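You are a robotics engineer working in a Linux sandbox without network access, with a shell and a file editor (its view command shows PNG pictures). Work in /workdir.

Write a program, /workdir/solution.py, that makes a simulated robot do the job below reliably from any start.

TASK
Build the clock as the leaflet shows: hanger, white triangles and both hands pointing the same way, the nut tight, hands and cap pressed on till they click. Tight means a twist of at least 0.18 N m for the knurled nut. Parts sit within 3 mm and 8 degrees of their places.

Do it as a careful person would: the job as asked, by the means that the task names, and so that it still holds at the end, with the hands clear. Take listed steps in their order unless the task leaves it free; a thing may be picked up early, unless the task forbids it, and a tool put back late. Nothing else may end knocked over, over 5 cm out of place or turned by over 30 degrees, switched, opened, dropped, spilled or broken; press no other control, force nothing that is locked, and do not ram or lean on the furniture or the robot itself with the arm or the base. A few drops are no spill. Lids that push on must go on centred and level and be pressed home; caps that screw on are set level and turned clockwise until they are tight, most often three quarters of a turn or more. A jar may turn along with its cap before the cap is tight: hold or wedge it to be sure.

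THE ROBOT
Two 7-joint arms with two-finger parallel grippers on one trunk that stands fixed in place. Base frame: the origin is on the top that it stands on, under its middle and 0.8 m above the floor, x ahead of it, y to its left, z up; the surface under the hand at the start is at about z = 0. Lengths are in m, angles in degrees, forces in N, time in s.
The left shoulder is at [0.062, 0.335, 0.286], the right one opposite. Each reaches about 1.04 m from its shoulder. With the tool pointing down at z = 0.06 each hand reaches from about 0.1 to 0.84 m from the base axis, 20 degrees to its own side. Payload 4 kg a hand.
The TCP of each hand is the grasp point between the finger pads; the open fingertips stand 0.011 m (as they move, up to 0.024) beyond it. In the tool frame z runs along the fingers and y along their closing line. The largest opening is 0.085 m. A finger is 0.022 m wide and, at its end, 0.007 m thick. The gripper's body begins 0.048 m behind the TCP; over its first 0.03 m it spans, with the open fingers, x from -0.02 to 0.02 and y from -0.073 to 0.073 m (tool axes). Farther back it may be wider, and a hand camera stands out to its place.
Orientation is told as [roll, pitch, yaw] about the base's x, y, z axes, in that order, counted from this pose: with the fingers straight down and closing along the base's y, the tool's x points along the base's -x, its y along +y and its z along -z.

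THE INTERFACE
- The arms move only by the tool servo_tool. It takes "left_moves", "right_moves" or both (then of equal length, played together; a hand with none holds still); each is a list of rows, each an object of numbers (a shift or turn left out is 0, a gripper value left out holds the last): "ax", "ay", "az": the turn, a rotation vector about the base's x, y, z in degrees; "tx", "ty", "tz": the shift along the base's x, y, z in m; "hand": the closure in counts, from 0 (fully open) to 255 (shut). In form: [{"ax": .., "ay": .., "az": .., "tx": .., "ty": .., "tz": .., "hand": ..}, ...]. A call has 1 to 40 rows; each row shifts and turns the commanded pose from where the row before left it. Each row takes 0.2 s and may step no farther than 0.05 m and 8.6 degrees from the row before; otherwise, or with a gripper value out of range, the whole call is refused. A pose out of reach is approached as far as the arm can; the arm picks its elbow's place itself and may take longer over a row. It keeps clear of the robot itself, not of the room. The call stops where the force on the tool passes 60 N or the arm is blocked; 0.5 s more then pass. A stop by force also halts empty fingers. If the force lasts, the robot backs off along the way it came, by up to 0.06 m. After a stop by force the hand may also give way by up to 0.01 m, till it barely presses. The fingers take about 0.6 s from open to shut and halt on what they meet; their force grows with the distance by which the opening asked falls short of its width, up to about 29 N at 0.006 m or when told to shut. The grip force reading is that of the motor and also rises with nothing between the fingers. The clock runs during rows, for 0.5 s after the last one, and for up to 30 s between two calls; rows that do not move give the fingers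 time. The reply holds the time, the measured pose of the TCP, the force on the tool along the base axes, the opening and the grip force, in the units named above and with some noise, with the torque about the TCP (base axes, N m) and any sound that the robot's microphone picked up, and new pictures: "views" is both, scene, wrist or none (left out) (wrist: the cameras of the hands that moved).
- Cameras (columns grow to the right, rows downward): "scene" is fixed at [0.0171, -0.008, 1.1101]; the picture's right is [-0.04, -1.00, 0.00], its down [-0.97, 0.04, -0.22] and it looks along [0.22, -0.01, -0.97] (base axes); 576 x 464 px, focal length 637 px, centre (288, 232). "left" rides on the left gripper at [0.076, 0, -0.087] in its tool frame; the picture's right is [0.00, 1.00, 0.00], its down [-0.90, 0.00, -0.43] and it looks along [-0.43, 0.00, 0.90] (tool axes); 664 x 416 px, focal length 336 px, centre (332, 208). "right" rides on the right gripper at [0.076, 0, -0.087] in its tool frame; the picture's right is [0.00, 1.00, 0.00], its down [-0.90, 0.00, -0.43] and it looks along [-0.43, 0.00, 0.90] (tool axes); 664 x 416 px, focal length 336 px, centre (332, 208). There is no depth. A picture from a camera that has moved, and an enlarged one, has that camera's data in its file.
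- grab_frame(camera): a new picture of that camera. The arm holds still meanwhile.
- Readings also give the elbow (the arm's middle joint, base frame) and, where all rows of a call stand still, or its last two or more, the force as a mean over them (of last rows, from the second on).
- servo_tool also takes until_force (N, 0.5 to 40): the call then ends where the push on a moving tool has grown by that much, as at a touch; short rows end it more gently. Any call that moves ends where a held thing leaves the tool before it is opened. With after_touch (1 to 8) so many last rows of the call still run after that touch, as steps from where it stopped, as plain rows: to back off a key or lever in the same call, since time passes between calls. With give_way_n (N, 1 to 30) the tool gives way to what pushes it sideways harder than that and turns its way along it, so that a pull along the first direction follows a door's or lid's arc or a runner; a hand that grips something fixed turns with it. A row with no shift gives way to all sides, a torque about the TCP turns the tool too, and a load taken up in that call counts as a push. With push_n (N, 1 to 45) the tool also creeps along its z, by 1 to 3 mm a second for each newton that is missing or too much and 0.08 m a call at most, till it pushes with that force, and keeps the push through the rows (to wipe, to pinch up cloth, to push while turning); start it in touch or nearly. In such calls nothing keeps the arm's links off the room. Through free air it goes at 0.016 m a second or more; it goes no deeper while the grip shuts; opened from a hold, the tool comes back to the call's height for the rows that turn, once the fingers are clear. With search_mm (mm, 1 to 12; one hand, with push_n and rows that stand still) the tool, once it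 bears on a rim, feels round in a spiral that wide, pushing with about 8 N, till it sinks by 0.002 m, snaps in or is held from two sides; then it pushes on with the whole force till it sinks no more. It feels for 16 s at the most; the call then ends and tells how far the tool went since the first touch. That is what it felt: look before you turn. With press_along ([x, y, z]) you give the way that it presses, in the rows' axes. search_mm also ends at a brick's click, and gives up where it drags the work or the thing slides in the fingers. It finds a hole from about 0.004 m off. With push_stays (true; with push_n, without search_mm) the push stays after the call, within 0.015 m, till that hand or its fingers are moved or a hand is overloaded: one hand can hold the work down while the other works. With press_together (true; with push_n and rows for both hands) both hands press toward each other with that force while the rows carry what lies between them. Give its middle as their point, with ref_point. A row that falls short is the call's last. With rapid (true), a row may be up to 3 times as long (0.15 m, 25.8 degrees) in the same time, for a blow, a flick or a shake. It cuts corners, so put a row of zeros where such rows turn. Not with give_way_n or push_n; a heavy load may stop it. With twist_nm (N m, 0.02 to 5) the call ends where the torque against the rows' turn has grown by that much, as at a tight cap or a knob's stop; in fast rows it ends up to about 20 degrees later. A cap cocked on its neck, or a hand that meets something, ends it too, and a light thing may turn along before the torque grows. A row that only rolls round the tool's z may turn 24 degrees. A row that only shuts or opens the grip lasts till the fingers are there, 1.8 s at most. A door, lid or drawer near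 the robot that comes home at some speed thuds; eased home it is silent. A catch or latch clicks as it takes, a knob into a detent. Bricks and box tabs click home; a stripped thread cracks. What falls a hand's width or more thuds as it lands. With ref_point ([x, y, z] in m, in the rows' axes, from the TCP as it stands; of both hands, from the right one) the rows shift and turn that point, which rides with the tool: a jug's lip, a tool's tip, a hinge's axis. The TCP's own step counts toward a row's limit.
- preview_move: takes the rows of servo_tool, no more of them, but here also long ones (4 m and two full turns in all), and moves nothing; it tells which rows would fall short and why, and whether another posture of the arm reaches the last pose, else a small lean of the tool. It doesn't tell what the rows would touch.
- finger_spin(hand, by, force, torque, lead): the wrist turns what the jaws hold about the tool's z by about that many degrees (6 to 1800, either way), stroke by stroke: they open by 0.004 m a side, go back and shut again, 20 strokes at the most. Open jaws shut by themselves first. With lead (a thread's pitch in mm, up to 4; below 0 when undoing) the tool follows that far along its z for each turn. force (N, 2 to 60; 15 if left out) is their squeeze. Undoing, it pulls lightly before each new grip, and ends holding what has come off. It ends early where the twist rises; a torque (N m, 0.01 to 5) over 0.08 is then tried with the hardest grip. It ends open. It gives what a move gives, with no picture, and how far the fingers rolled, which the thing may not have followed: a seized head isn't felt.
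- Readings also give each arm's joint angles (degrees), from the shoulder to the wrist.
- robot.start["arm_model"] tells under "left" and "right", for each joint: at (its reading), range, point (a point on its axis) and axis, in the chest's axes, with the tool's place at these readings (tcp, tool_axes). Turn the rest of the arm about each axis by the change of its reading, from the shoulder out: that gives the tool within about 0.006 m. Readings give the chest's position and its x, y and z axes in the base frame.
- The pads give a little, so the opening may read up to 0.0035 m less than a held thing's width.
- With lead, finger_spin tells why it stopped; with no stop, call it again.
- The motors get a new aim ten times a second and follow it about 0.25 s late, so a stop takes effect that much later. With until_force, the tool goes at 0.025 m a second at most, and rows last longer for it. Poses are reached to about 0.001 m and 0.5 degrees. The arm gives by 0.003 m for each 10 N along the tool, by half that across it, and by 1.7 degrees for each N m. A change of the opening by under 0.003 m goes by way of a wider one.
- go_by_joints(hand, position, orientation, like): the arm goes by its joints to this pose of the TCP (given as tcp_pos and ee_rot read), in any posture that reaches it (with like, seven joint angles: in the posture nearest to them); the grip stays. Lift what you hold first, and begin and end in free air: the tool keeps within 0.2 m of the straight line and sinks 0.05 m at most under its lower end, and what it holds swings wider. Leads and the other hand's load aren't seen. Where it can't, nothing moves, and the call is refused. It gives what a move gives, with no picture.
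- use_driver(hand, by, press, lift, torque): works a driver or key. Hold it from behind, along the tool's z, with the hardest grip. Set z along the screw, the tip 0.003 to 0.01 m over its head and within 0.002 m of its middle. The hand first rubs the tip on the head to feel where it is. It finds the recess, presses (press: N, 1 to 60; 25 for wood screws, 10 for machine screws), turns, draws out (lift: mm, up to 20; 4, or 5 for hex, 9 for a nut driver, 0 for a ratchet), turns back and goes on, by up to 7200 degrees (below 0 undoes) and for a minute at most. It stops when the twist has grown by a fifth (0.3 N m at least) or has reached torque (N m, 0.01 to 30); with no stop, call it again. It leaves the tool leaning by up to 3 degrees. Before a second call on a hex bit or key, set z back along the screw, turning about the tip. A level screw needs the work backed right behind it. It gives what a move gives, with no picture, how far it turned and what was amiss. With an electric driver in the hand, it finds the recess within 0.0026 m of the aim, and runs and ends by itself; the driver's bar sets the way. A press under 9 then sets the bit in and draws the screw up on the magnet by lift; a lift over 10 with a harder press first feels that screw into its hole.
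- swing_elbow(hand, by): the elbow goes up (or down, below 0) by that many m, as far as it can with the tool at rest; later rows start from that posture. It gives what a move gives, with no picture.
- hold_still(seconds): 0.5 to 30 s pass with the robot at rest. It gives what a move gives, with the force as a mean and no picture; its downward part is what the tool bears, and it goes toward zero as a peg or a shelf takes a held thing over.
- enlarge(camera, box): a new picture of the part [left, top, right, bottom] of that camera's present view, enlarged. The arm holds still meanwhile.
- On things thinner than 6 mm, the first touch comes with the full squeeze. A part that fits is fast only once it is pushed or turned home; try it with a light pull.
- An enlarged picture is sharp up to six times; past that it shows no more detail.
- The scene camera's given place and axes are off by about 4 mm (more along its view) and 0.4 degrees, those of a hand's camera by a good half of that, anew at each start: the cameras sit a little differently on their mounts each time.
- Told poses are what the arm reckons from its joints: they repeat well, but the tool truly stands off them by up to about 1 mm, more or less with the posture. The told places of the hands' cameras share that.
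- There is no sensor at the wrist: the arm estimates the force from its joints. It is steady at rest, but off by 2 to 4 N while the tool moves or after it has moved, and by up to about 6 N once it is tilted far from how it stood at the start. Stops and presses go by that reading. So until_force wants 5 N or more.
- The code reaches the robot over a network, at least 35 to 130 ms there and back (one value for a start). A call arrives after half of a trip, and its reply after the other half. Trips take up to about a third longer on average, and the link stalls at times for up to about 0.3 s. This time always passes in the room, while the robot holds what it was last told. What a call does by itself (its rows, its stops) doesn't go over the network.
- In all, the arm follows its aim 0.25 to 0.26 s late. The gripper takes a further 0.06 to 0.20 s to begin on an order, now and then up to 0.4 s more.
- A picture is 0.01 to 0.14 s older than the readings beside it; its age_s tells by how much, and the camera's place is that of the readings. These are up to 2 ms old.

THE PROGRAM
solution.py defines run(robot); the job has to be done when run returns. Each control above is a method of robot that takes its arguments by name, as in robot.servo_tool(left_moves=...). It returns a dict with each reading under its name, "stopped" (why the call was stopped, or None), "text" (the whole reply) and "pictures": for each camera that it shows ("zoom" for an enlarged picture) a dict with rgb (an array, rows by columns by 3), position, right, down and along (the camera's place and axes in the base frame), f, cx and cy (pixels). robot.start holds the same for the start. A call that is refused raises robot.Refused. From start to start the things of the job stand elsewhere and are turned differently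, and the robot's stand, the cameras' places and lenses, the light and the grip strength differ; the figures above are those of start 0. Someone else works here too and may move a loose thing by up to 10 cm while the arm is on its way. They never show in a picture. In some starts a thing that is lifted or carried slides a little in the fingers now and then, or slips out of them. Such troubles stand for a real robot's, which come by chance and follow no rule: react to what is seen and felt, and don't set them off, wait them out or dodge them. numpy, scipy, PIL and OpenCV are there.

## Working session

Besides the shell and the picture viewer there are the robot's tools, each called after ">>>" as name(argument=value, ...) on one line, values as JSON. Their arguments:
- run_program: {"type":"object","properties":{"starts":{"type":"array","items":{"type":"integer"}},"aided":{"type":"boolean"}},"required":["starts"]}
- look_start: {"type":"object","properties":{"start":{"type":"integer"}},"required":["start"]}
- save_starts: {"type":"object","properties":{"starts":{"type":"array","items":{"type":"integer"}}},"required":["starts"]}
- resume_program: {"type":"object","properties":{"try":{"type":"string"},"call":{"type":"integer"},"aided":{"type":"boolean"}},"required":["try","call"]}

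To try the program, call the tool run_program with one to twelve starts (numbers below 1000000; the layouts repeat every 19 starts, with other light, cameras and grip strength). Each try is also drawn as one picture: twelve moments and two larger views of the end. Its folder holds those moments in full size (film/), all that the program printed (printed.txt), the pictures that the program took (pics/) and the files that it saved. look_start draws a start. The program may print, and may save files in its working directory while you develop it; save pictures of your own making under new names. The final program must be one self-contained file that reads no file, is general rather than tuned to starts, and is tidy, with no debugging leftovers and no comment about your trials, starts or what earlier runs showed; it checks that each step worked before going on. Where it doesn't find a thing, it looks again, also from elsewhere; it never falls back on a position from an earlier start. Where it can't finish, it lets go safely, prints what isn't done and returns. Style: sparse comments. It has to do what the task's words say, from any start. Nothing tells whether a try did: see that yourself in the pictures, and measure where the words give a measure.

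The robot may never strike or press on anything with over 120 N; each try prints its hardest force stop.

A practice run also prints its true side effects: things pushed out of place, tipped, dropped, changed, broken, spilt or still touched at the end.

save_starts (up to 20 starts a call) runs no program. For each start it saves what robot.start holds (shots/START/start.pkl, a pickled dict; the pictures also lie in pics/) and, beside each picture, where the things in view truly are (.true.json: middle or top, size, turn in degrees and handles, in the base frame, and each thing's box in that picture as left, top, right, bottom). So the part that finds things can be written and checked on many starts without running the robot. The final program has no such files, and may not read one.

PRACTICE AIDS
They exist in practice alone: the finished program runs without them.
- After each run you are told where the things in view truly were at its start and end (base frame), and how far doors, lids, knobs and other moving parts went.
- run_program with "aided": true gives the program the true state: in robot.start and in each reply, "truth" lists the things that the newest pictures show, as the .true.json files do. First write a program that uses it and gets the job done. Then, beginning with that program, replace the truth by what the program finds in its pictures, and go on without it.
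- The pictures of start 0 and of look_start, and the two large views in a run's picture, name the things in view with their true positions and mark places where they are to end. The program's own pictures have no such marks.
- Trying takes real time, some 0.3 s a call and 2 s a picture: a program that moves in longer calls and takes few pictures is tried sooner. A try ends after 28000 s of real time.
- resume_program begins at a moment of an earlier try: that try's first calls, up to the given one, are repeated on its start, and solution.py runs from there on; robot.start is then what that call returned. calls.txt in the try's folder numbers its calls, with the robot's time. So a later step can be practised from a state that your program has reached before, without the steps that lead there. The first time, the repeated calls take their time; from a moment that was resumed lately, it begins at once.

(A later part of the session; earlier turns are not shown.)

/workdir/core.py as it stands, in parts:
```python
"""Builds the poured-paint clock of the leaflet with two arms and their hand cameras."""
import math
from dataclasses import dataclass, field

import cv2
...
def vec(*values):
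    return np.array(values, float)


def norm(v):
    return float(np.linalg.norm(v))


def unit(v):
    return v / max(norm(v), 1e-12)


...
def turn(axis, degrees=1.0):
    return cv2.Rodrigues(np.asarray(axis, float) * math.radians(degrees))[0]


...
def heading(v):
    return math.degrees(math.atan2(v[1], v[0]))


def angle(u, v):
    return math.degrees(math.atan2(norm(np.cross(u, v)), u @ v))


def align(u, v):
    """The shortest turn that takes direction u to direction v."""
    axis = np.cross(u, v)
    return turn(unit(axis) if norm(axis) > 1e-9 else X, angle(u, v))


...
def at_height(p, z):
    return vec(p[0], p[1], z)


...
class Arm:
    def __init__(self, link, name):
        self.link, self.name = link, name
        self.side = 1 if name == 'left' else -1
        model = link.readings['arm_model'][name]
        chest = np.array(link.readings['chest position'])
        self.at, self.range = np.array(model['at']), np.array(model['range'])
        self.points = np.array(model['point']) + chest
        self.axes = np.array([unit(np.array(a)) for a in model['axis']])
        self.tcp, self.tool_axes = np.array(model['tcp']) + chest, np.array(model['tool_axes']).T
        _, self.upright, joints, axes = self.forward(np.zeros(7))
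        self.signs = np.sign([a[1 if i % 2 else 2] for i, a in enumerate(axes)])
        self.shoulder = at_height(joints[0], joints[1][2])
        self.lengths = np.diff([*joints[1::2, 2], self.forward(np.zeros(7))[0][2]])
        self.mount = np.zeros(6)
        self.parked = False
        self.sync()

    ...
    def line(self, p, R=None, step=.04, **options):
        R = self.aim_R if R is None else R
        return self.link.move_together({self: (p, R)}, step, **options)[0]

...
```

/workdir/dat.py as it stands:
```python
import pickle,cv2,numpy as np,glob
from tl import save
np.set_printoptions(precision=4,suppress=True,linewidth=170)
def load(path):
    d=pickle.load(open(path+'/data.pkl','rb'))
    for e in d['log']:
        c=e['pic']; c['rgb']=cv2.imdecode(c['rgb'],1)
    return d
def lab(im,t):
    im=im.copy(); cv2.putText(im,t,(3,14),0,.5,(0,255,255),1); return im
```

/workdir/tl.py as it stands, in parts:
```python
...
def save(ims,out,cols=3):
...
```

View /workdir/v/a.png

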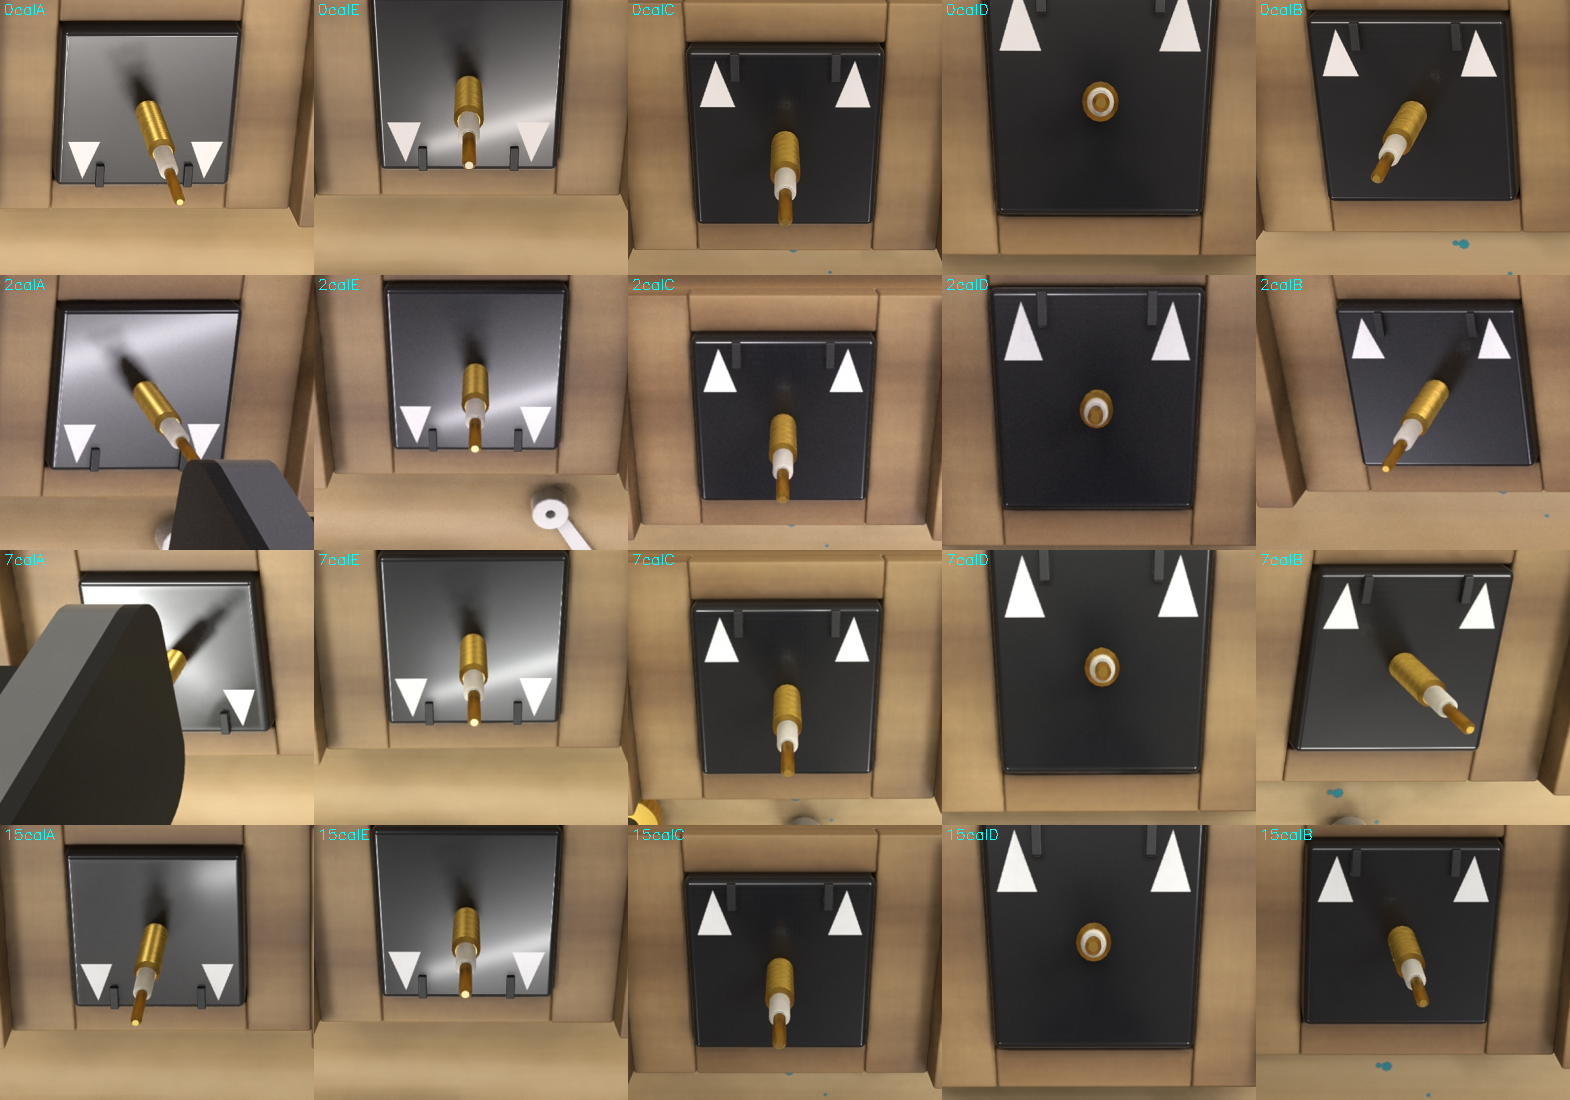

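View /workdir/v/b.png

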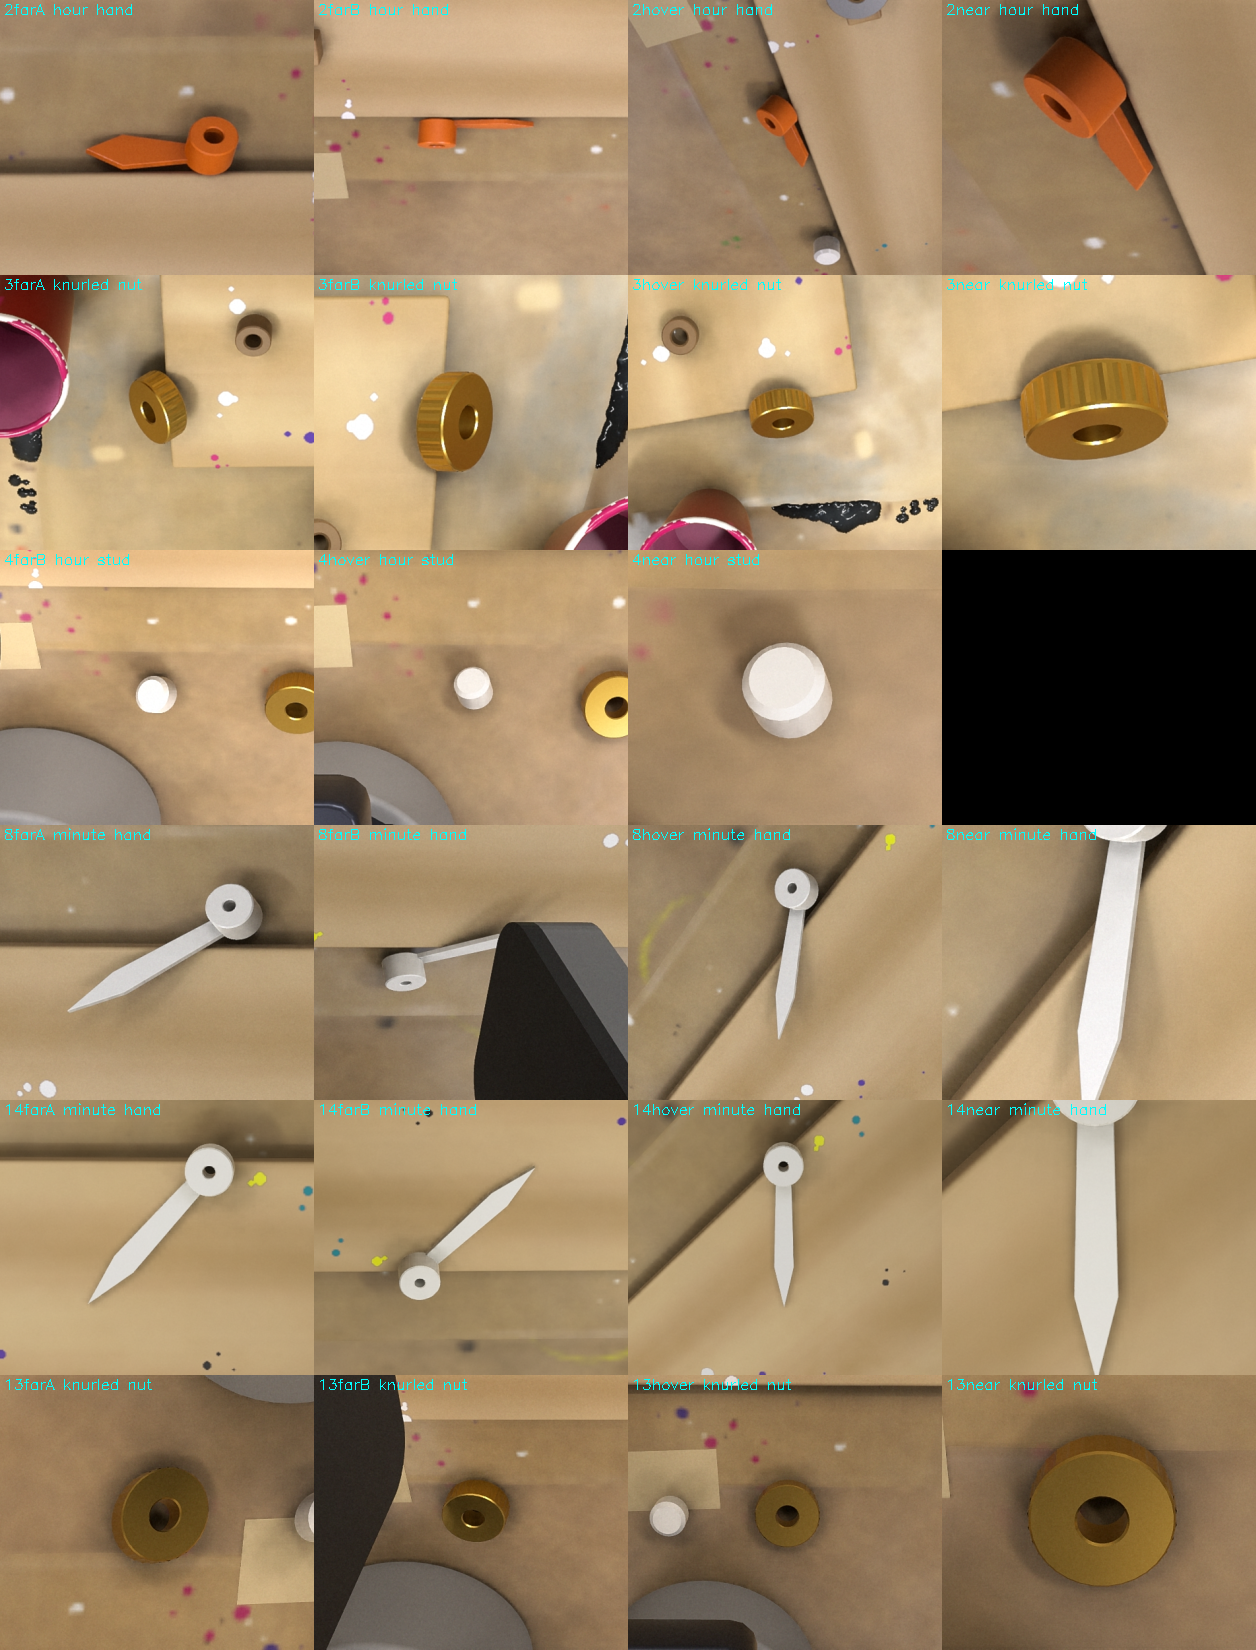

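```bash
cd /workdir; cat > src/b_fit.py <<'E'

# ---------------------------------------------------------------- shapes, and finding them in pictures

@dataclass
class Pose:
    p: np.ndarray
    R: np.ndarray = field(default_factory=lambda: np.eye(3))

    axis = property(lambda self: self.R[:, 2])
    tilt = property(lambda self: angle(self.axis, Z))
    yaw = property(lambda self: heading(self.R[:, 0]))

    def __call__(self, points):
        return points @ self.R.T + self.p

    def __matmul__(self, other):
        return Pose(self(other.p), self.R @ other.R)

    def local(self, points):
        return (points - self.p) @ self.R

    def inverse(self):
        return Pose(-self.p @ self.R, self.R.T)

    def upright(self):
        return Pose(self.p, align(self.axis, Z) @ self.R)


def oval(a, b, centre=(0, 0), n=28):
    t = np.linspace(0, 2 * np.pi, n, endpoint=False)
    return np.c_[a * np.cos(t), b * np.sin(t)] + centre


def outline(corners, z, facing=None, step=1.5):
    """Edge samples along a counter-clockwise polygon (mm), as rows of place, span and two face normals."""
    corners = np.c_[corners, np.full(len(corners), z)]
    rows = []
    for a, b in zip(corners, np.roll(corners, -1, 0)):
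        n = max(1, round(norm(b - a) / step))
        side = np.cross(unit(b - a), Z)
        faces = (Z, Z) if facing is None else (facing * Z, side)
        rows += [np.r_[(a + (b - a) * (i + .5) / n) / 1000, (b - a) / n / 1000, *faces] for i in range(n)]
    return np.array(rows)


def plate(corners, bottom, top, step=1.5):
    return np.r_[outline(corners, top, 1, step), outline(corners, bottom, -1, step)]


class Shape:
    """A turned body, given as (radius, height) in mm from the bottom up, with a bore and flat outlines."""

    def __init__(self, profile=(), bore=0.0, outlines=(), rims=None):
        self.profile, self.bore = np.array(profile, float).reshape(-1, 2) / 1000, bore / 1000
        self.lines = np.concatenate([np.zeros((0, 12)), *outlines])
        rims = list(profile if rims is None else rims)
        rims += [(bore, profile[0][1]), (bore, profile[-1][1])] if bore else []
        self.rims = np.concatenate([np.zeros((0, 12))] + [
            outline(oval(r, r, n=max(14, round(4 * r))) / math.cos(math.pi / max(14, round(4 * r))), z, step=9)
            for r, z in rims if r > 0])

    def body(self):
        alone = copy.copy(self)
        alone.lines = self.lines[:0]
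        return alone

    def edges(self, eye):
        """Places and spans of the edges that an eye at this place, in the shape's own axes, can see."""
        to_eye = eye - self.lines[:, :3]
        facing = np.maximum(np.sum(to_eye * self.lines[:, 6:9], 1), np.sum(to_eye * self.lines[:, 9:], 1)) > 0
        rows = [self.lines[facing, :6], self.rims[:, :6]]
        if not len(self.profile):
            return rows[0][:, :3], rows[0][:, 3:]
        far = max(norm(eye[:2]), 1e-6)
        for (r0, z0), (r1, z1) in zip(self.profile, self.profile[1:]):
            cosine = (r0 + (eye[2] - z0) * (r1 - r0) / max(z1 - z0, 1e-9)) / far
            if z1 > z0 and abs(cosine) < 1:
                n = max(1, round((z1 - z0) / .0015))
                for a in math.atan2(eye[1], eye[0]) + vec(1, -1) * math.acos(cosine):
                    low, high = (vec(r * math.cos(a), r * math.sin(a), z) for r, z in ((r0, z0), (r1, z1)))
                    span = (high - low) / n
                    rows.append(np.c_[low + np.outer(np.arange(n) + .5, span), np.tile(span, (n, 1))])
        rows = np.concatenate(rows)
        ways = eye - rows[:, :3]
        ways /= np.linalg.norm(ways, axis=1, keepdims=True)
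        steps = rows[:, None, :3] + ways[:, None] * MARCH[:, None]
        r, (radii, heights) = np.hypot(steps[..., 0], steps[..., 1]), self.profile.T
        outer = np.minimum(np.interp(steps[..., 2] - 6e-5, heights, radii, 0, 0),
                           np.interp(steps[..., 2] + 6e-5, heights, radii, 0, 0))
        seen = ~((r < outer - 6e-5) & (r > self.bore + 6e-5)).any(1)
        return rows[seen, :3], rows[seen, 3:]


MARCH = np.geomspace(.0003, .05, 26)


class View:
    """A picture and its camera; mount is how the camera sits off its told place, in its own axes."""

    def __init__(self, picture, mount):
        self.rgb = picture['rgb']
        self.f, self.centre = picture['f'], vec(picture['cx'], picture['cy']) - .5
        self.told = Pose(np.array(picture['position']), np.array([picture[k] for k in ('right', 'down', 'along')]).T)
        self.hidden = np.zeros(self.rgb.shape[:2], np.uint8)
        self.set_mount(mount)

    def set_mount(self, mount):
        self.camera = self.told @ Pose(mount[:3], turn(mount[3:]))

    def project(self, points):
        local = self.camera.local(points)
        return self.centre + self.f * local[..., :2] / np.maximum(local[..., 2:], 1e-3)

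    def on_level(self, pixels, z):
        flat = (pixels - self.centre) / self.f
        rays = np.concatenate([flat, np.ones_like(flat[..., :1])], -1) @ self.camera.R.T
        return self.camera.p + rays * (z - self.camera.p[2]) / np.minimum(rays[..., 2:], -.05)

    def scale(self, p):
        """Pixels to the metre at a place."""
        return self.f / max(self.camera.local(p)[2], .01)

    def shows(self, pixels, margin=3):
        h, w = self.hidden.shape
        u, v = np.clip(pixels, 0, (w - 1, h - 1)).astype(int).T
        return (u >= margin) & (u < w - margin) & (v >= margin) & (v < h - margin) & (self.hidden[v, u] == 0)

    def hull(self, points):
        return cv2.convexHull(np.clip(self.project(points), -9999, 9999).astype(np.int32))

    def hide(self, points):
        cv2.fillConvexPoly(self.hidden, self.hull(points), 1)

    @cached_property
    def tones(self):
        """Colours on a scale where an edge in shadow counts nearly as much as one in light."""
        return cv2.GaussianBlur(np.log(self.rgb.astype(np.float32) + 40), (0, 0), 1.0)

    def sample(self, image, pixels):
        pixels = pixels.astype(np.float32)
        return cv2.remap(image, pixels[..., 0], pixels[..., 1], cv2.INTER_LINEAR, borderMode=cv2.BORDER_REPLICATE)

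    def trace(self, shape, pose):
        """The shape's edges in this picture: its points, their pixels, directions and lengths in mm."""
        points, spans = shape.edges(pose.local(self.camera.p))
        pixels = self.project(pose(points))
        ways = self.project(pose(points + spans)) - pixels
        lengths = np.maximum(np.linalg.norm(ways, axis=1), 1e-6)
        return points, pixels, ways / lengths[:, None], 1000 * lengths / self.scale(pose.p)

    def match(self, shape, pose, reach):
        """For each edge point the likeliest edge of the picture within reach pixels."""
        points, pixels, ways, lengths = self.trace(shape, pose)
        keep = self.shows(pixels)
        if keep.sum() < 8:
            return None
        points, pixels, ways, lengths = points[keep], pixels[keep], ways[keep], lengths[keep]
        normals = ways[:, ::-1] * (1, -1)
        offsets = np.arange(-math.ceil(reach) - 2, math.ceil(reach) + 3)
        across = pixels[:, None] + normals[:, None] * offsets[:, None]
        strips = [self.sample(self.tones, across + ways[:, None] * k) for k in (-2, 0, 2)]
        mean = sum(strips) / 3
        slope = np.linalg.norm(mean[:, 2:] - mean[:, :-2], axis=2) / 2
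        sideways = np.linalg.norm(strips[2] - strips[0], axis=2)[:, 1:-1] / 4
        before, here, after = slope[:, :-2], slope[:, 1:-1], slope[:, 2:]
        clear = np.maximum(here - 1.5 * sideways[:, 1:-1], 0) * (here >= np.maximum(before, after))
        at = offsets[2:-2] + np.clip((before - after) / np.minimum(2 * (before + after - 2 * here), -1e-9), -.5, .5)
        best = np.arange(len(points)), np.argmax(np.sqrt(clear) * np.exp(-(at / reach) ** 2), 1)
        strength = clear[best] ** 2 / (clear[best] ** 2 + FAINT_EDGE ** 2)
        return Match(points, normals, pixels + normals * at[best][:, None], at[best], strength, lengths)

    def directions(self, shrink):
        """A shrunken picture of edge strength times (cos, sin) of twice the edge's angle."""
        small = cv2.resize(self.tones, None, fx=shrink, fy=shrink, interpolation=cv2.INTER_AREA)
        gx, gy = (cv2.Sobel(small, -1, dx, 1 - dx) / 8 for dx in (1, 0))
        doubled = np.dstack([(gx * gx - gy * gy).sum(2), (2 * gx * gy).sum(2)])
        doubled /= (gx * gx + gy * gy).sum(2)[..., None] + (2 * FAINT_EDGE) ** 2
        doubled[cv2.resize(self.hidden, small.shape[1::-1], interpolation=cv2.INTER_NEAREST) > 0] = 0
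        return cv2.GaussianBlur(doubled, (0, 0), .8)


FAINT_EDGE = .008
Match = namedtuple('Match', 'points normals targets offsets strength lengths')


@dataclass
class Fit:
    pose: Pose
    support: float = 0.0
    gain: float = -1e3


def sweep(view, shape, poses, radius, grain=.0005):
    """Slides each pose over the picture, by up to radius; returns (score, pose) at the best shift of each."""
    shrink = min(1.0, 1 / (grain * view.scale(poses[0].p)))
    field_ = view.directions(shrink)
    n = math.ceil(radius * view.scale(poses[0].p) * shrink)
    pad = n + 300
    field_ = cv2.copyMakeBorder(field_, pad, pad, pad, pad, cv2.BORDER_CONSTANT)
    found = []
    for pose in poses:
        _, pixels, ways, lengths = view.trace(shape, pose)
        cells = np.round((pixels + .5) * shrink - .5).astype(int) + pad
        keep = np.all((cells >= n) & (cells < np.array(field_.shape[1::-1]) - n), 1)
        if not keep.any():
            continue
        cells, (wx, wy), lengths = cells[keep], ways[keep].T, lengths[keep]
        low, high = cells.min(0), cells.max(0) + 1
        stencil = np.zeros((*(high - low)[::-1], 2), np.float32)
        np.add.at(stencil, tuple((cells - low).T[::-1]), np.c_[wy * wy - wx * wx, -2 * wx * wy] * lengths[:, None])
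        scores = cv2.matchTemplate(field_[low[1] - n:high[1] + n, low[0] - n:high[0] + n], stencil, cv2.TM_CCORR)
        _, score, _, at = cv2.minMaxLoc(scores)
        shift = (np.array(at) - n) / shrink
        moved = view.on_level(view.project(pose.p) + shift, pose.p[2]) if radius else pose.p
        found.append((score - .25 * lengths.sum(), Pose(moved, pose.R)))
    return sorted(found, key=lambda f: -f[0])


def refine(views, shape, pose, leeway, reaches=(1.5, 1.0, .6, .4, .25, .25), frame=np.eye(3)):
    """Pulls the shape onto the pictures' edges. leeway: how free it is along (mm) and about (degrees) frame's axes."""
    spread = np.maximum(leeway, 1e-4) * np.repeat([.001, math.pi / 180], 3)
    basis = np.kron(np.eye(2), frame) * spread
    total = np.zeros(6)
    for reach in reaches:
        rows, errors, weights = [], [], []
        for view in views:
            pixels = max(2.0, reach * view.scale(pose.p) / 1000)
            m = view.match(shape, pose, pixels)
            if m is None:
                continue
            local = view.camera.local(pose(m.points))
            pull = np.c_[m.normals, -np.sum(m.normals * local[:, :2], 1) / local[:, 2]] * view.f / local[:, 2:]
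            pull = pull @ view.camera.R.T
            rows.append(np.c_[pull, np.cross(pose(m.points) - pose.p, pull)] @ basis / pixels)
            errors.append(m.offsets / pixels)
            weights.append(m.strength * m.lengths)
        if not rows:
            return Fit(pose)
        J, e, w = map(np.concatenate, (rows, errors, weights))
        step = np.zeros(6)
        for _ in range(4):
            weighted = J.T * (w / (1 + (2.5 * (e - J @ step)) ** 2) ** 2)
            step = np.linalg.solve(weighted @ J + np.eye(6), weighted @ e - total)
        total += step
        move = basis @ step
        pose = Pose(pose.p + move[:3], turn(np.degrees(move[3:])) @ pose.R)
    return rate(views, shape, pose)


def rate(views, shape, pose):
    """support: the share of the shape's edges that the pictures bear out; gain: their length, less the rest."""
    borne = length = 0.0
    for view in views:
        pixels = max(1.5, .00025 * view.scale(pose.p))
        m = view.match(shape, pose, pixels)
        if m is not None:
            borne += np.sum(m.strength * np.exp(-(m.offsets / pixels) ** 4) * m.lengths)
            length += m.lengths.sum()
    return Fit(pose, borne / length, borne - .4 * length) if length else Fit(pose)

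E
python - <<'E'
s=open('/workdir/src/a_base.py').read()
s=s.replace("import math\nfrom dataclasses import dataclass, field\n","import copy\nimport math\nfrom collections import namedtuple\nfrom dataclasses import dataclass, field\nfrom functools import cached_property\n")
open('/workdir/src/a_base.py','w').write(s)
E
cat src/*.py > core.py
cat > vt.py <<'E'
import sys; sys.path.insert(0,'/workdir')
from dat import *
from core import *
def draw(v,shape,pose,crop=None,col=(0,255,0),text='',im=None,up=1):
    im=v.rgb.copy() if im is None else im
    if up!=1: im=cv2.resize(im,None,fx=up,fy=up,interpolation=cv2.INTER_CUBIC)
    _,px,w,l=v.trace(shape,pose)
    for p,ww in zip(px,w):
        a=((p+.5)*up-.5-ww*1.5)*16; b=((p+.5)*up-.5+ww*1.5)*16
        cv2.line(im,tuple(np.clip(a,-1e6,1e6).astype(int)),tuple(np.clip(b,-1e6,1e6).astype(int)),col,1,cv2.LINE_AA,4)
    if crop:
        c=((px.min(0)+px.max(0))/2*up).astype(int); im=cv2.getRectSubPix(im,(crop,crop),(float(c[0]),float(c[1])))
    return lab(im,text)
RUNS=[f'runs/018_start{s}' for s in (0,1,2,3,7,8,9,12,13,14,15,18)]+['runs/017_start4']
E
cat > /tmp/a.py <<'E'
import sys; sys.path.insert(0,'/workdir')
from vt import *
tri=[outline(np.array([(11.5,y-5),(25,y),(11.5,y+5)]),.2) for y in(-20,20)]
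SH=[(3.9,0),(3.9,25.5),(2.7,25.5),(2.7,36),(1.5,36),(1.5,50)]
MOV=Shape(SH,outlines=tri)
d=load(RUNS[0]); ims=[]
for e in d['log']:
    if e['tag'].startswith('cal') and e['arm']=='right':
        v=View(e['pic'],np.zeros(6))
        import time;t=time.time()
        s=sweep(v,MOV,[Pose(d['M'])],.008)
        f=refine([v],MOV,s[0][1],[9,9,9,0,0,5])
        print(e['tag'],s[0][0],f.pose.p-d['M'],f.pose.yaw,f.support,f.gain,time.time()-t)
        ims.append(draw(v,MOV,f.pose,560,up=2))
save(ims,'v/a.png',3)
E
python /tmp/a.py
```

```text
calA 94.14522672340084 [-0.0009 -0.0016  0.0021] -0.05307145543472633 0.7343365278439314 67.88723866854093 0.03136301040649414
calE 78.86733060023244 [-0.0031 -0.0009  0.0037] -0.03583254143921236 0.698650072314471 57.90397731468329 0.01934218406677246
calC 98.64018258790374 [ 0.0042 -0.0005  0.0035] -0.09849329520876235 0.6837743317232299 57.68198116980666 0.01639699935913086
calD 90.14755472538592 [ 0.0052 -0.0008  0.004 ] 0.5917682489200816 0.7751623993729979 53.47266858484404 0.01307988166809082
calB 105.25746063978899 [0.0031 0.0019 0.0006] 0.25119727446861007 0.6303889156335335 45.13391041022652 0.016774892807006836
```

View /workdir/v/a.png

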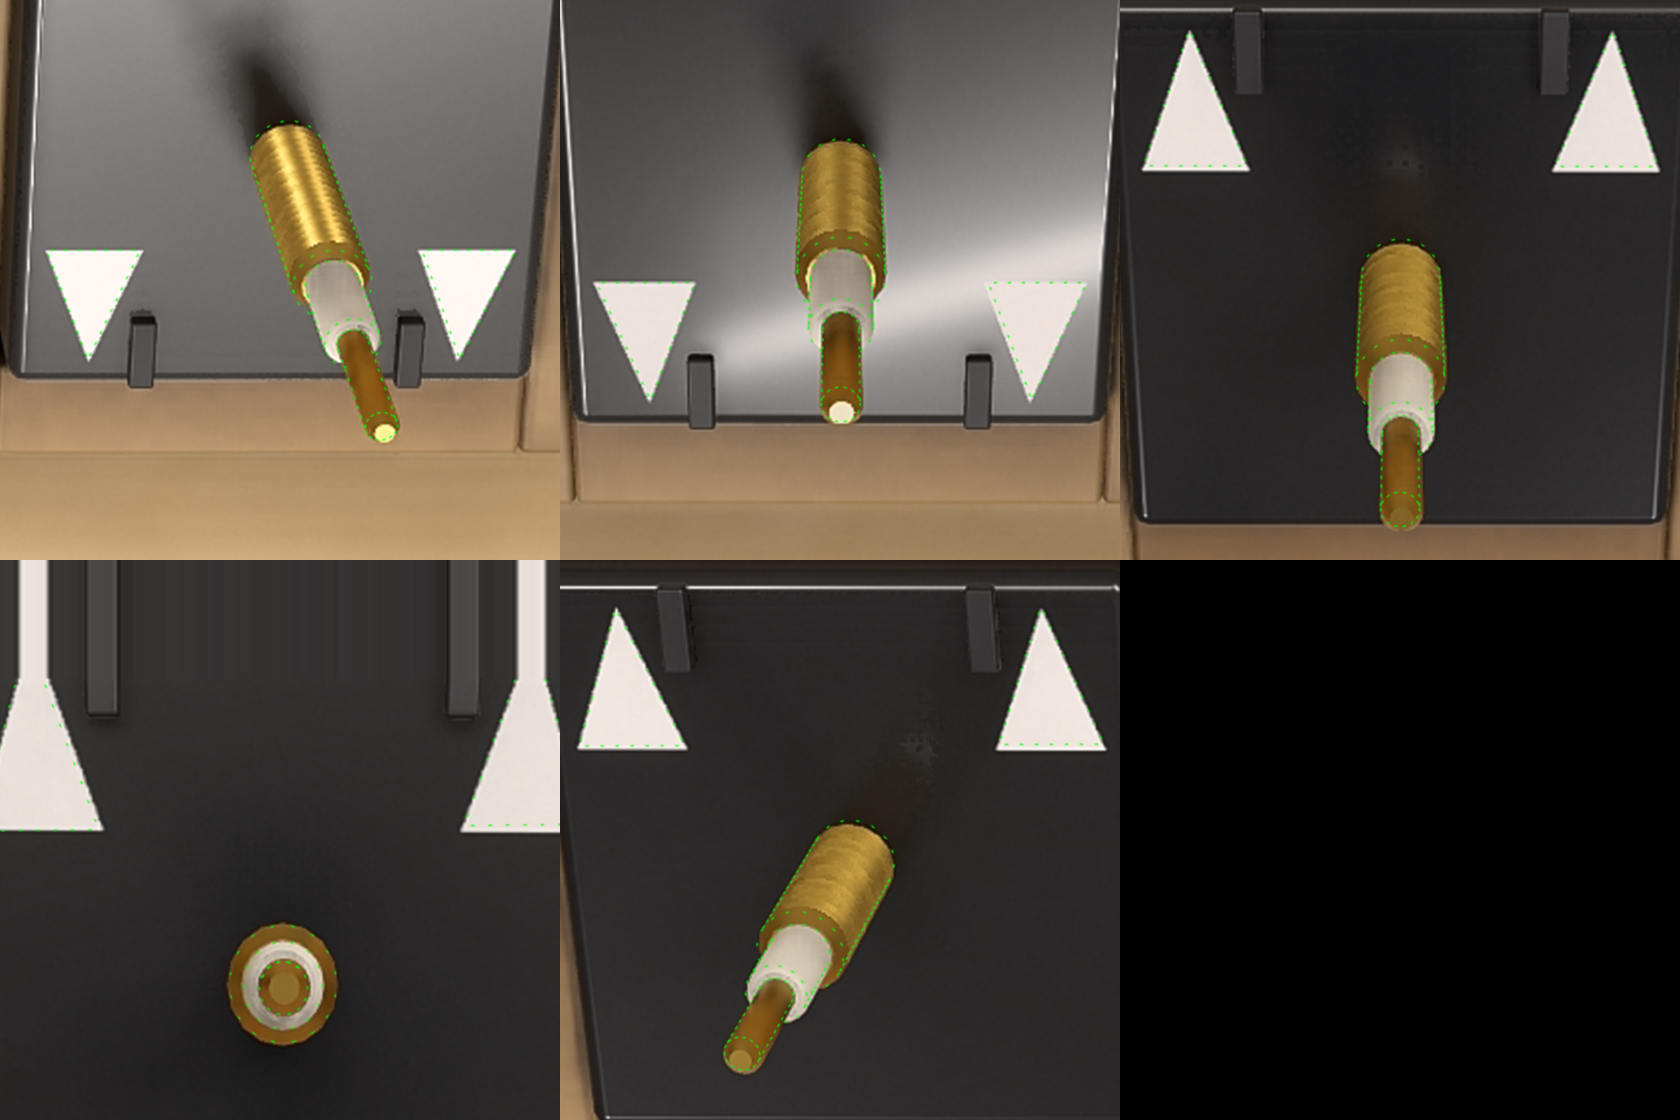

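```bash
cd /workdir; cat >> src/b_fit.py <<'E'

def calibrate(views, shape, poses):
    """The camera's mount, and the upright shape's pose, that make the views agree. poses: its fit in each view."""
    matches = [view.match(shape, pose, 2.5) for view, pose in zip(views, poses)]
    start = Pose(at_height(np.mean([pose.p for pose in poses], 0), MOVEMENT_TOP), poses[0].upright().R)
    units = vec(.002, .002, .002, .2, .2, .2)

    def placed(x):
        return Pose(start.p + vec(x[6], x[7], 0) / 100, turn(Z, 5 * x[8]) @ start.R)

    def errors(x):
        found = [x]
        for view, m, sag in zip(views, matches, x[9:].reshape(-1, 3)):
            view.set_mount(x[:6] * units)
            across = np.sum((view.project(placed(x)(m.points) + sag * .00025) - m.targets) * m.normals, 1)
            found.append(across * m.strength * .5 / (1 + m.offsets ** 2))
        return np.concatenate(found)

    x = least_squares(errors, np.zeros(9 + 3 * len(views)), method='lm').x
    errors(x)
    return x[:6] * units, placed(x)


MOVEMENT_TOP = .053

E
cat src/*.py > core.py
cat > /tmp/a.py <<'E'
import sys; sys.path.insert(0,'/workdir')
from vt import *
def mk(P):
    b,t,hw,y,z,rb,zb,cb,rh,zh,ch,rm,zm,cm,cz=P
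    tri=[outline(np.array([(b,yy-hw),(t,yy),(b,yy+hw)]),z) for yy in(-y,y)]
    return Shape([(rb,0),(rb,zb),(rh,zb),(rh,zh-ch),(rh-ch,zh),(rm,zh),(rm,zm-cz),(rm-cm,zm)],outlines=tri)
P=np.array([11,25,5,20,.2,4,25.,0,2.7,36,.5,1.5,50,.6,.8])
sets=[]
for r in RUNS[:6]:
    d=load(r)
    for a in('left','right'):
        sets.append((d['M'],[View(e['pic'],np.zeros(6)) for e in d['log'] if e['tag'] in('calC','calD','calE') and e['arm']==a]))
for it in range(3):
    S=mk(P); items=[]
    for M,vs in sets:
        fs=[refine([v],S,sweep(v,S,[Pose(M)],.008)[0][1],[9,9,9,.3,.3,5]) for v in vs]
        mount,pose=calibrate(vs,S,[f.pose for f in fs])
        fs=[refine([v],S,pose,[.3,.3,.01,.1,.1,.2]) for v in vs]
        items+=[(v,f.pose) for v,f in zip(vs,fs)]
        if it==2: print((mount*[1e3,1e3,1e3,1,1,1]).round(2),((pose.p-M)*1e3).round(2),round(pose.yaw,2),[round(f.support,2) for f in fs],[((f.pose.p-pose.p)*1e3).round(2)[:2] for f in fs])
    def sc(P):
        S=mk(P); t=0
        for v,p in items:
            m=v.match(S,p,2); t+=np.sum(m.strength*np.exp(-m.offsets**2/1.5)*m.lengths)/m.lengths.sum()
        return t/len(items)
    for k in range(len(P)):
        if k==7: continue
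        c=[]
        for dd in(0,-.3,-.1,.1,.3):
            Q=P.copy();Q[k]+=dd*(1 if it<2 else .5);c.append((sc(Q),tuple(Q)))
        P=np.array(max(c)[1])
    print(P.round(2),sc(P))
save([draw(v,mk(P),p,560,up=2) for v,p in items[3:9]],'v/a.png',3)
E
time python /tmp/a.py
```

```text
[11.  24.7  5.1 19.9  0.3  4.  24.7  0.   2.8 35.7  0.8  1.6 49.9  0.7  1.1] 0.6554769613564067
[11.  24.8  5.2 19.8  0.2  4.  24.4  0.   2.8 36.   1.1  1.6 49.9  0.7  1.1] 0.764531070076429
[-1.28 -2.28 -3.29  0.15  0.07  0.13] [-0.07 -0.69  0.  ] -0.21 [np.float64(0.8), np.float64(0.82), np.float64(0.87)] [array([ 0.04, -0.  ]), array([-0.16, -0.11]), array([0.11, 0.09])]
[-0.39  1.15  6.4  -0.11  0.18  0.02] [ 0.88 -0.81  0.  ] -0.13 [np.float64(0.81), np.float64(0.8), np.float64(0.99)] [array([-0.02, -0.01]), array([-0.32,  0.08]), array([ 0.31, -0.08])]
[-0.8   2.16 -0.59 -0.25 -0.07  0.08] [ 0.04 -0.19  0.  ] 0.12 [np.float64(0.8), np.float64(0.81), np.float64(0.97)] [array([ 0.01, -0.  ]), array([-0.24, -0.12]), array([0.24, 0.1 ])]
[-0.47  0.65 -1.58 -0.13 -0.19 -0.05] [ 1.87 -0.33  0.  ] -0.11 [np.float64(0.8), np.float64(0.83), np.float64(0.95)] [array([-0.  , -0.01]), array([-0.15, -0.05]), array([0.15, 0.03])]
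[ -0.06   0.92 -11.37  -0.2   -0.03  -0.03] [-0.06  0.32  0.  ] -0.12 [np.float64(0.82), np.float64(0.84), np.float64(0.89)] [array([-0.01,  0.01]), array([-0.22,  0.02]), array([ 0.15, -0.01])]
[ 0.12 -0.7  -6.92 -0.04 -0.18 -0.08] [0.08 0.17 0.  ] 0.31 [np.float64(0.78), np.float64(0.82), np.float64(0.85)] [array([0.01, 0.02]), array([-0.13, -0.  ]), array([0.09, 0.04])]
[-0.63  0.52 -3.19 -0.08 -0.05  0.07] [0.35 0.39 0.  ] 0.1 [np.float64(0.76), np.float64(0.82), np.float64(0.92)] [array([0.  , 0.02]), array([-0.19, -0.09]), array([0.16, 0.1 ])]
[ 0.56  0.6  -8.49 -0.04  0.26  0.16] [-0.24  0.11  0.  ] 0.16 [np.float64(0.8), np.float64(0.84), np.float64(0.89)] [array([0.01, 0.01]), array([-0.15, -0.04]), array([0.11, 0.09])]
[-0.5  -0.15 -0.47 -0.15 -0.04  0.13] [0.22 0.32 0.  ] 0.01 [np.float64(0.81), np.float64(0.81), np.float64(0.91)] [array([-0.02,  0.  ]), array([-0.4 , -0.16]), array([0.35, 0.15])]
[ 1.45  0.2  -0.58 -0.23  0.18 -0.01] [-0.52 -0.51  0.  ] -0.15 [np.float64(0.81), np.float64(0.81), np.float64(0.96)] [array([0.01, 0.  ]), array([-0.28,  0.09]), array([ 0.26, -0.07])]
[-0.94  2.41 -2.97 -0.09 -0.07 -0.04] [ 0.42 -0.1   0.  ] -0.2 [np.float64(0.81), np.float64(0.82), np.float64(0.97)] [array([0.  , 0.01]), array([-0.2 ,  0.02]), array([ 0.2 , -0.03])]
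[ 0.44  1.72 -1.07 -0.24 -0.15 -0.1 ] [-0.22  0.78  0.  ] 0.09 [np.float64(0.81), np.float64(0.81), np.float64(0.98)] [array([-0.01,  0.01]), array([-0.21,  0.04]), array([ 0.22, -0.02])]
[11.05 24.95  5.2  19.75  0.15  4.   24.25  0.    2.8  36.15  1.15  1.6  49.85  0.7   1.15] 0.7982067764437533
real	0m13.406s
user	0m13.391s
sys	0m0.190s
```

```bash
cd /workdir; cat > /tmp/a.py <<'E'
import sys; sys.path.insert(0,'/workdir')
from vt import *
def mk(P):
    b,t,hw,y,z,rb,zb,cb,rh,zh,ch,rm,zm,cm,cz=P
    tri=[outline(np.array([(b,yy-hw),(t,yy),(b,yy+hw)]),z) for yy in(-y,y)]
    return Shape([(rb,0),(rb,zb),(rh,zb),(rh,zh-ch),(rh-ch,zh),(rm,zh),(rm,zm-cz),(rm-cm,zm)],outlines=tri)
P=np.array([11,25,5.2,20,.2,4,24.3,0,2.8,36,1.1,1.6,50,.7,1.1])
S=mk(P)
def cal(vs,poses,M,fs,ks):
    ms=[v.match(S,p,2.5) for v,p in zip(vs,poses)]
    f0=[v.f for v in vs]
    def err(x):
        out=[x*.999]
        for v,m,sag,f in zip(vs,ms,x[11:].reshape(-1,3),f0):
            v.set_mount(x[:6]*[.002,.002,.008,.25,.25,.25])
            L=v.camera.local(Pose(M+[x[6]/100,x[7]/100,0],turn(Z,5*x[8]))(m.points)+sag*.0001)
            n=L[:,:2]/L[:,2:]
            uv=v.centre+f*(1+x[9]*fs)*n*(1+x[10]*ks*(n**2).sum(1,keepdims=True))
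            out.append(np.sum((uv-m.targets)*m.normals,1)*m.strength/(1+m.offsets**2)*2)
        return np.concatenate(out)
    r=least_squares(err,np.zeros(11+3*len(vs)),method='lm'); x=r.x
    return (x[:6]*[2,2,8,.25,.25,.25]).round(2),(x[6:8]*10).round(2),round(x[9]*fs,4),round(x[10]*ks,4),(x[11:]*.1).round(2),round(r.cost)
for r in RUNS[:6]:
    d=load(r)
    for a in('left','right'):
        vs=[View(e['pic'],np.zeros(6)) for e in d['log'] if e['tag'] in('calC','calD','calE') and e['arm']==a]
        fs=[refine([v],S,sweep(v,S,[Pose(d['M'])],.008)[0][1],[12,12,12,.3,.3,5]) for v in vs]
        for o in((0,0),(.03,0),(0,.1),(.03,.1)): print(r[-2:],a[0],*cal(vs,[f.pose for f in fs],d['M'],*o))
E
time python /tmp/a.py
```

```text
t0 l [-1.21 -2.48 -5.09  0.04  0.03  0.25] [ 0.2  -0.73] 0.0 0.0 [ 0.    0.   -0.09 -0.42 -0.02  0.27  0.42  0.02 -0.18] 153
t0 l [-2.12 -4.37 -7.15  0.31 -0.03  0.42] [-0.08 -0.69] -0.0042 0.0 [ 0.01  0.    0.01 -0.   -0.05 -0.01 -0.    0.05 -0.  ] 33
t0 l [ -2.93  -5.87 -10.32   0.66  -0.13   0.48] [-0.23 -0.68] 0.0 0.0196 [ 0.01  0.    0.   -0.05 -0.06  0.01  0.04  0.06 -0.01] 29
t0 l [-3.86 -8.49 -9.12  0.69 -0.18  0.65] [-0.15 -0.74] -0.0218 -0.0411 [ 0.01  0.    0.   -0.04 -0.08  0.01  0.03  0.08 -0.01] 35
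t0 r [-0.51  1.14  4.77 -0.2   0.23 -0.06] [ 1.09 -0.78] 0.0 0.0 [-0.    0.    0.04 -0.59  0.02  0.15  0.59 -0.02 -0.19] 137
t0 r [-1.02  3.33 12.48  0.03  0.45 -0.1 ] [ 0.94 -0.79] -0.0113 -0.0 [-0.    0.   -0.03 -0.15  0.04  0.03  0.16 -0.04  0.  ] 52
t0 r [-1.51  5.16 16.48  0.15  0.68 -0.11] [ 0.78 -0.8 ] -0.0 0.081 [-0.01  0.   -0.01 -0.06  0.05  0.01  0.06 -0.05 -0.01] 47
t0 r [-1.74  6.33 19.37  0.02  0.83  0.02] [ 0.73 -0.8 ] 0.0043 0.0945 [-0.01  0.   -0.   -0.    0.05 -0.    0.01 -0.05  0.  ] 59
t1 l [-0.65  2.41 -2.27 -0.25 -0.13  0.2 ] [ 0.26 -0.22] 0.0 -0.0 [-0.    0.   -0.15 -0.46 -0.03  0.12  0.47  0.03  0.02] 145
t1 l [-1.1   5.51 -3.4  -0.21 -0.33  0.36] [ 0.08 -0.22] 0.0045 0.0 [-0.01  0.   -0.02 -0.07 -0.06  0.03  0.07  0.06 -0.02] 49
t1 l [-1.8   8.36 -4.32 -0.26 -0.44  0.46] [-0.1 -0.2] -0.0 0.0246 [-0.01  0.   -0.02 -0.02 -0.08  0.02  0.03  0.07 -0.01] 43
t1 l [-2.68 10.88 -1.9  -0.41 -0.52  0.58] [-0.05 -0.11] -0.0198 0.0068 [-0.01  0.   -0.01 -0.04 -0.09  0.01  0.05  0.09 -0.01] 46
t1 r [-0.43  0.61 -3.37 -0.21 -0.21  0.01] [ 2.12 -0.35] 0.0 -0.0 [-0.    0.   -0.15 -0.43 -0.01  0.23  0.43  0.01 -0.08] 162
t1 r [-0.97  0.91 -3.33 -0.52 -0.39  0.02] [ 1.89 -0.35] -0.0147 0.0 [-0.    0.   -0.07 -0.21 -0.02  0.09  0.21  0.02 -0.02] 92
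t1 r [-1.74  2.81 -5.91 -0.31 -0.48  0.07] [ 1.93 -0.37] -0.0 0.0228 [-0.    0.   -0.03 -0.14 -0.03  0.06  0.15  0.03 -0.04] 42
t1 r [-2.17  3.96 -5.23 -0.32 -0.68 -0.04] [ 1.85 -0.32] -0.0172 0.0002 [-0.    0.   -0.01 -0.07 -0.03  0.04  0.08  0.03 -0.04] 36
t2 l [ -0.1    0.95 -13.64  -0.27  -0.01  -0.04] [0.24 0.31] -0.0 -0.0 [-0.    0.   -0.16 -0.5   0.01  0.13  0.5  -0.01  0.03] 158
t2 l [  0.09   4.2  -24.83   0.21  -0.09  -0.16] [-0.21  0.28] 0.0055 0.0 [-0.   -0.   -0.01 -0.03  0.01 -0.    0.03 -0.01  0.  ] 64
t2 l [  0.57   6.71 -37.44   0.46  -0.26  -0.28] [-0.1   0.29] 0.0 0.0481 [-0.01 -0.    0.   -0.06  0.02  0.    0.07 -0.02 -0.01] 65
t2 l [  0.61   6.94 -36.14   0.08  -0.33  -0.31] [-0.16  0.31] -0.0652 0.0186 [-0.01 -0.    0.01  0.01  0.02 -0.02 -0.01 -0.02  0.  ] 67
t2 r [ 0.16 -0.9  -8.93 -0.16 -0.19 -0.06] [0.38 0.17] -0.0 0.0 [ 0.   -0.   -0.22 -0.42 -0.01  0.35  0.42  0.01 -0.13] 212
t2 r [  0.46  -1.38 -13.23  -0.15  -0.4   -0.18] [0.03 0.16] -0.0162 -0.0 [ 0.   -0.   -0.01 -0.08 -0.    0.02  0.08  0.   -0.01] 96
t2 r [  0.06  -1.86 -20.53  -0.14  -0.42  -0.22] [0.04 0.13] 0.0 0.0161 [ 0.   -0.   -0.02 -0.1   0.    0.05  0.09 -0.   -0.02] 66
t2 r [  0.37  -2.4  -20.44  -0.17  -0.67  -0.27] [-0.05  0.18] -0.0353 0.0072 [ 0.   -0.   -0.   -0.01 -0.01  0.    0.    0.01 -0.  ] 35
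t3 l [-0.52  0.41 -5.05 -0.2  -0.09  0.17] [0.6  0.36] 0.0 0.0 [-0.    0.   -0.07 -0.47 -0.03  0.24  0.47  0.02 -0.17] 162
t3 l [-0.72  1.21 -7.92 -0.23 -0.28  0.22] [0.41 0.38] -0.0061 0.0 [-0.    0.   -0.02 -0.22 -0.04  0.02  0.22  0.04 -0.01] 95
t3 l [ -1.55   2.25 -12.65  -0.15  -0.25   0.34] [0.6  0.42] -0.0 0.0362 [-0.    0.   -0.02 -0.07 -0.05  0.03  0.07  0.05 -0.02] 46
t3 l [ -2.54   3.52 -16.06  -0.01  -0.2    0.47] [0.35 0.36] -0.0021 0.0329 [-0.    0.    0.01 -0.03 -0.06  0.    0.04  0.06 -0.02] 33
t3 r [  0.73   0.36 -10.4   -0.17   0.2    0.24] [0.05 0.08] 0.0 0.0 [-0.   -0.   -0.2  -0.42 -0.02  0.3   0.42  0.02 -0.11] 189
t3 r [  2.02   0.83 -16.03  -0.28   0.22   0.46] [-0.2   0.07] -0.018 -0.0 [-0.   -0.   -0.03 -0.09 -0.05  0.04  0.09  0.05 -0.01] 58
t3 r [  3.02   1.58 -26.32  -0.32   0.34   0.49] [-0.24  0.09] -0.0 0.0557 [-0.   -0.   -0.05 -0.12 -0.05  0.06  0.12  0.05 -0.02] 45
t3 r [  4.82   1.75 -28.44  -0.52   0.27   0.52] [-0.18 -0.  ] -0.0384 0.0199 [-0.   -0.01 -0.03 -0.02 -0.05  0.03  0.02  0.06 -0.01] 44
t7 l [-0.33 -0.13 -2.34 -0.23 -0.12  0.3 ] [0.46 0.26] 0.0 0.0 [ 0.    0.   -0.09 -0.67 -0.04  0.23  0.67  0.04 -0.14] 181
t7 l [-0.78 -0.64 -4.47 -0.55 -0.18  0.61] [0.37 0.26] 0.0044 -0.0 [ 0.    0.   -0.08 -0.55 -0.07  0.14  0.55  0.07 -0.06] 154
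t7 l [-0.88  0.14 -7.16 -0.48 -0.33  0.73] [0.23 0.28] -0.0 0.0659 [-0.    0.   -0.06 -0.26 -0.1   0.12  0.26  0.1  -0.07] 91
t7 l [-1.75  1.01 -7.88 -0.35 -0.27  1.05] [0.29 0.22] -0.0111 0.0818 [-0.    0.   -0.02 -0.06 -0.14  0.02  0.06  0.13 -0.01] 62
t7 r [ 1.38  0.38 -2.35 -0.25  0.22 -0.1 ] [-0.29 -0.49] 0.0 -0.0 [-0.    0.   -0.04 -0.53  0.02 -0.    0.53 -0.02  0.04] 147
t7 r [ 2.93  1.84 -5.36 -0.09  0.37 -0.2 ] [-0.49 -0.5 ] 0.0166 0.0 [-0.   -0.   -0.01 -0.1   0.04  0.02  0.11 -0.04 -0.01] 48
t7 r [ 4.81  3.06 -7.78 -0.05  0.44 -0.37] [-0.39 -0.49] 0.0 0.0282 [-0.   -0.01 -0.01 -0.15  0.06  0.03  0.15 -0.06 -0.02] 46
t7 r [ 6.43  3.88 -6.57 -0.15  0.6  -0.45] [-0.41 -0.52] -0.0206 0.0256 [-0.   -0.01 -0.01 -0.11  0.08  0.04  0.12 -0.07 -0.03] 56
t8 l [-0.99  2.34 -4.95 -0.2  -0.06 -0.06] [ 0.69 -0.09] -0.0 -0.0 [-0.    0.   -0.04 -0.51  0.01  0.15  0.51 -0.01 -0.12] 140
t8 l [-1.82  5.   -7.91 -0.28 -0.15 -0.09] [ 0.48 -0.09] -0.0034 -0.0 [-0.01  0.   -0.01 -0.17  0.01  0.02  0.17 -0.01 -0.02] 63
t8 l [ -2.94   8.24 -12.09  -0.14  -0.16  -0.08] [ 0.47 -0.12] 0.0 0.0289 [-0.01  0.   -0.01 -0.12  0.01  0.04  0.13 -0.01 -0.04] 47
t8 l [ -3.95  10.63 -11.57  -0.25  -0.22  -0.11] [ 0.39 -0.08] -0.0233 0.0111 [-0.01  0.   -0.01 -0.06  0.01  0.02  0.07 -0.01 -0.02] 47
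t8 r [ 0.47  1.82 -2.88 -0.3  -0.15 -0.15] [0.02 0.79] 0.0 0.0 [-0.   -0.   -0.1  -0.48  0.01  0.05  0.48 -0.01  0.05] 139
t8 r [ 0.54  3.98 -1.21 -0.46 -0.18 -0.19] [-0.12  0.78] -0.0213 -0.0 [-0.   -0.   -0.04 -0.13  0.01 -0.01  0.13 -0.01  0.04] 82
t8 r [ 0.82  7.08 -4.59 -0.32 -0.27 -0.29] [-0.26  0.79] -0.0 0.059 [-0.01 -0.   -0.03 -0.11  0.02  0.04  0.12 -0.02 -0.01] 71
t8 r [ 1.17  9.23 -3.56 -0.48 -0.39 -0.44] [-0.18  0.79] -0.0226 0.0322 [-0.01 -0.   -0.01 -0.06  0.03  0.01  0.07 -0.03 -0.01] 67
real	0m3.439s
user	0m3.538s
sys	0m0.104s
```

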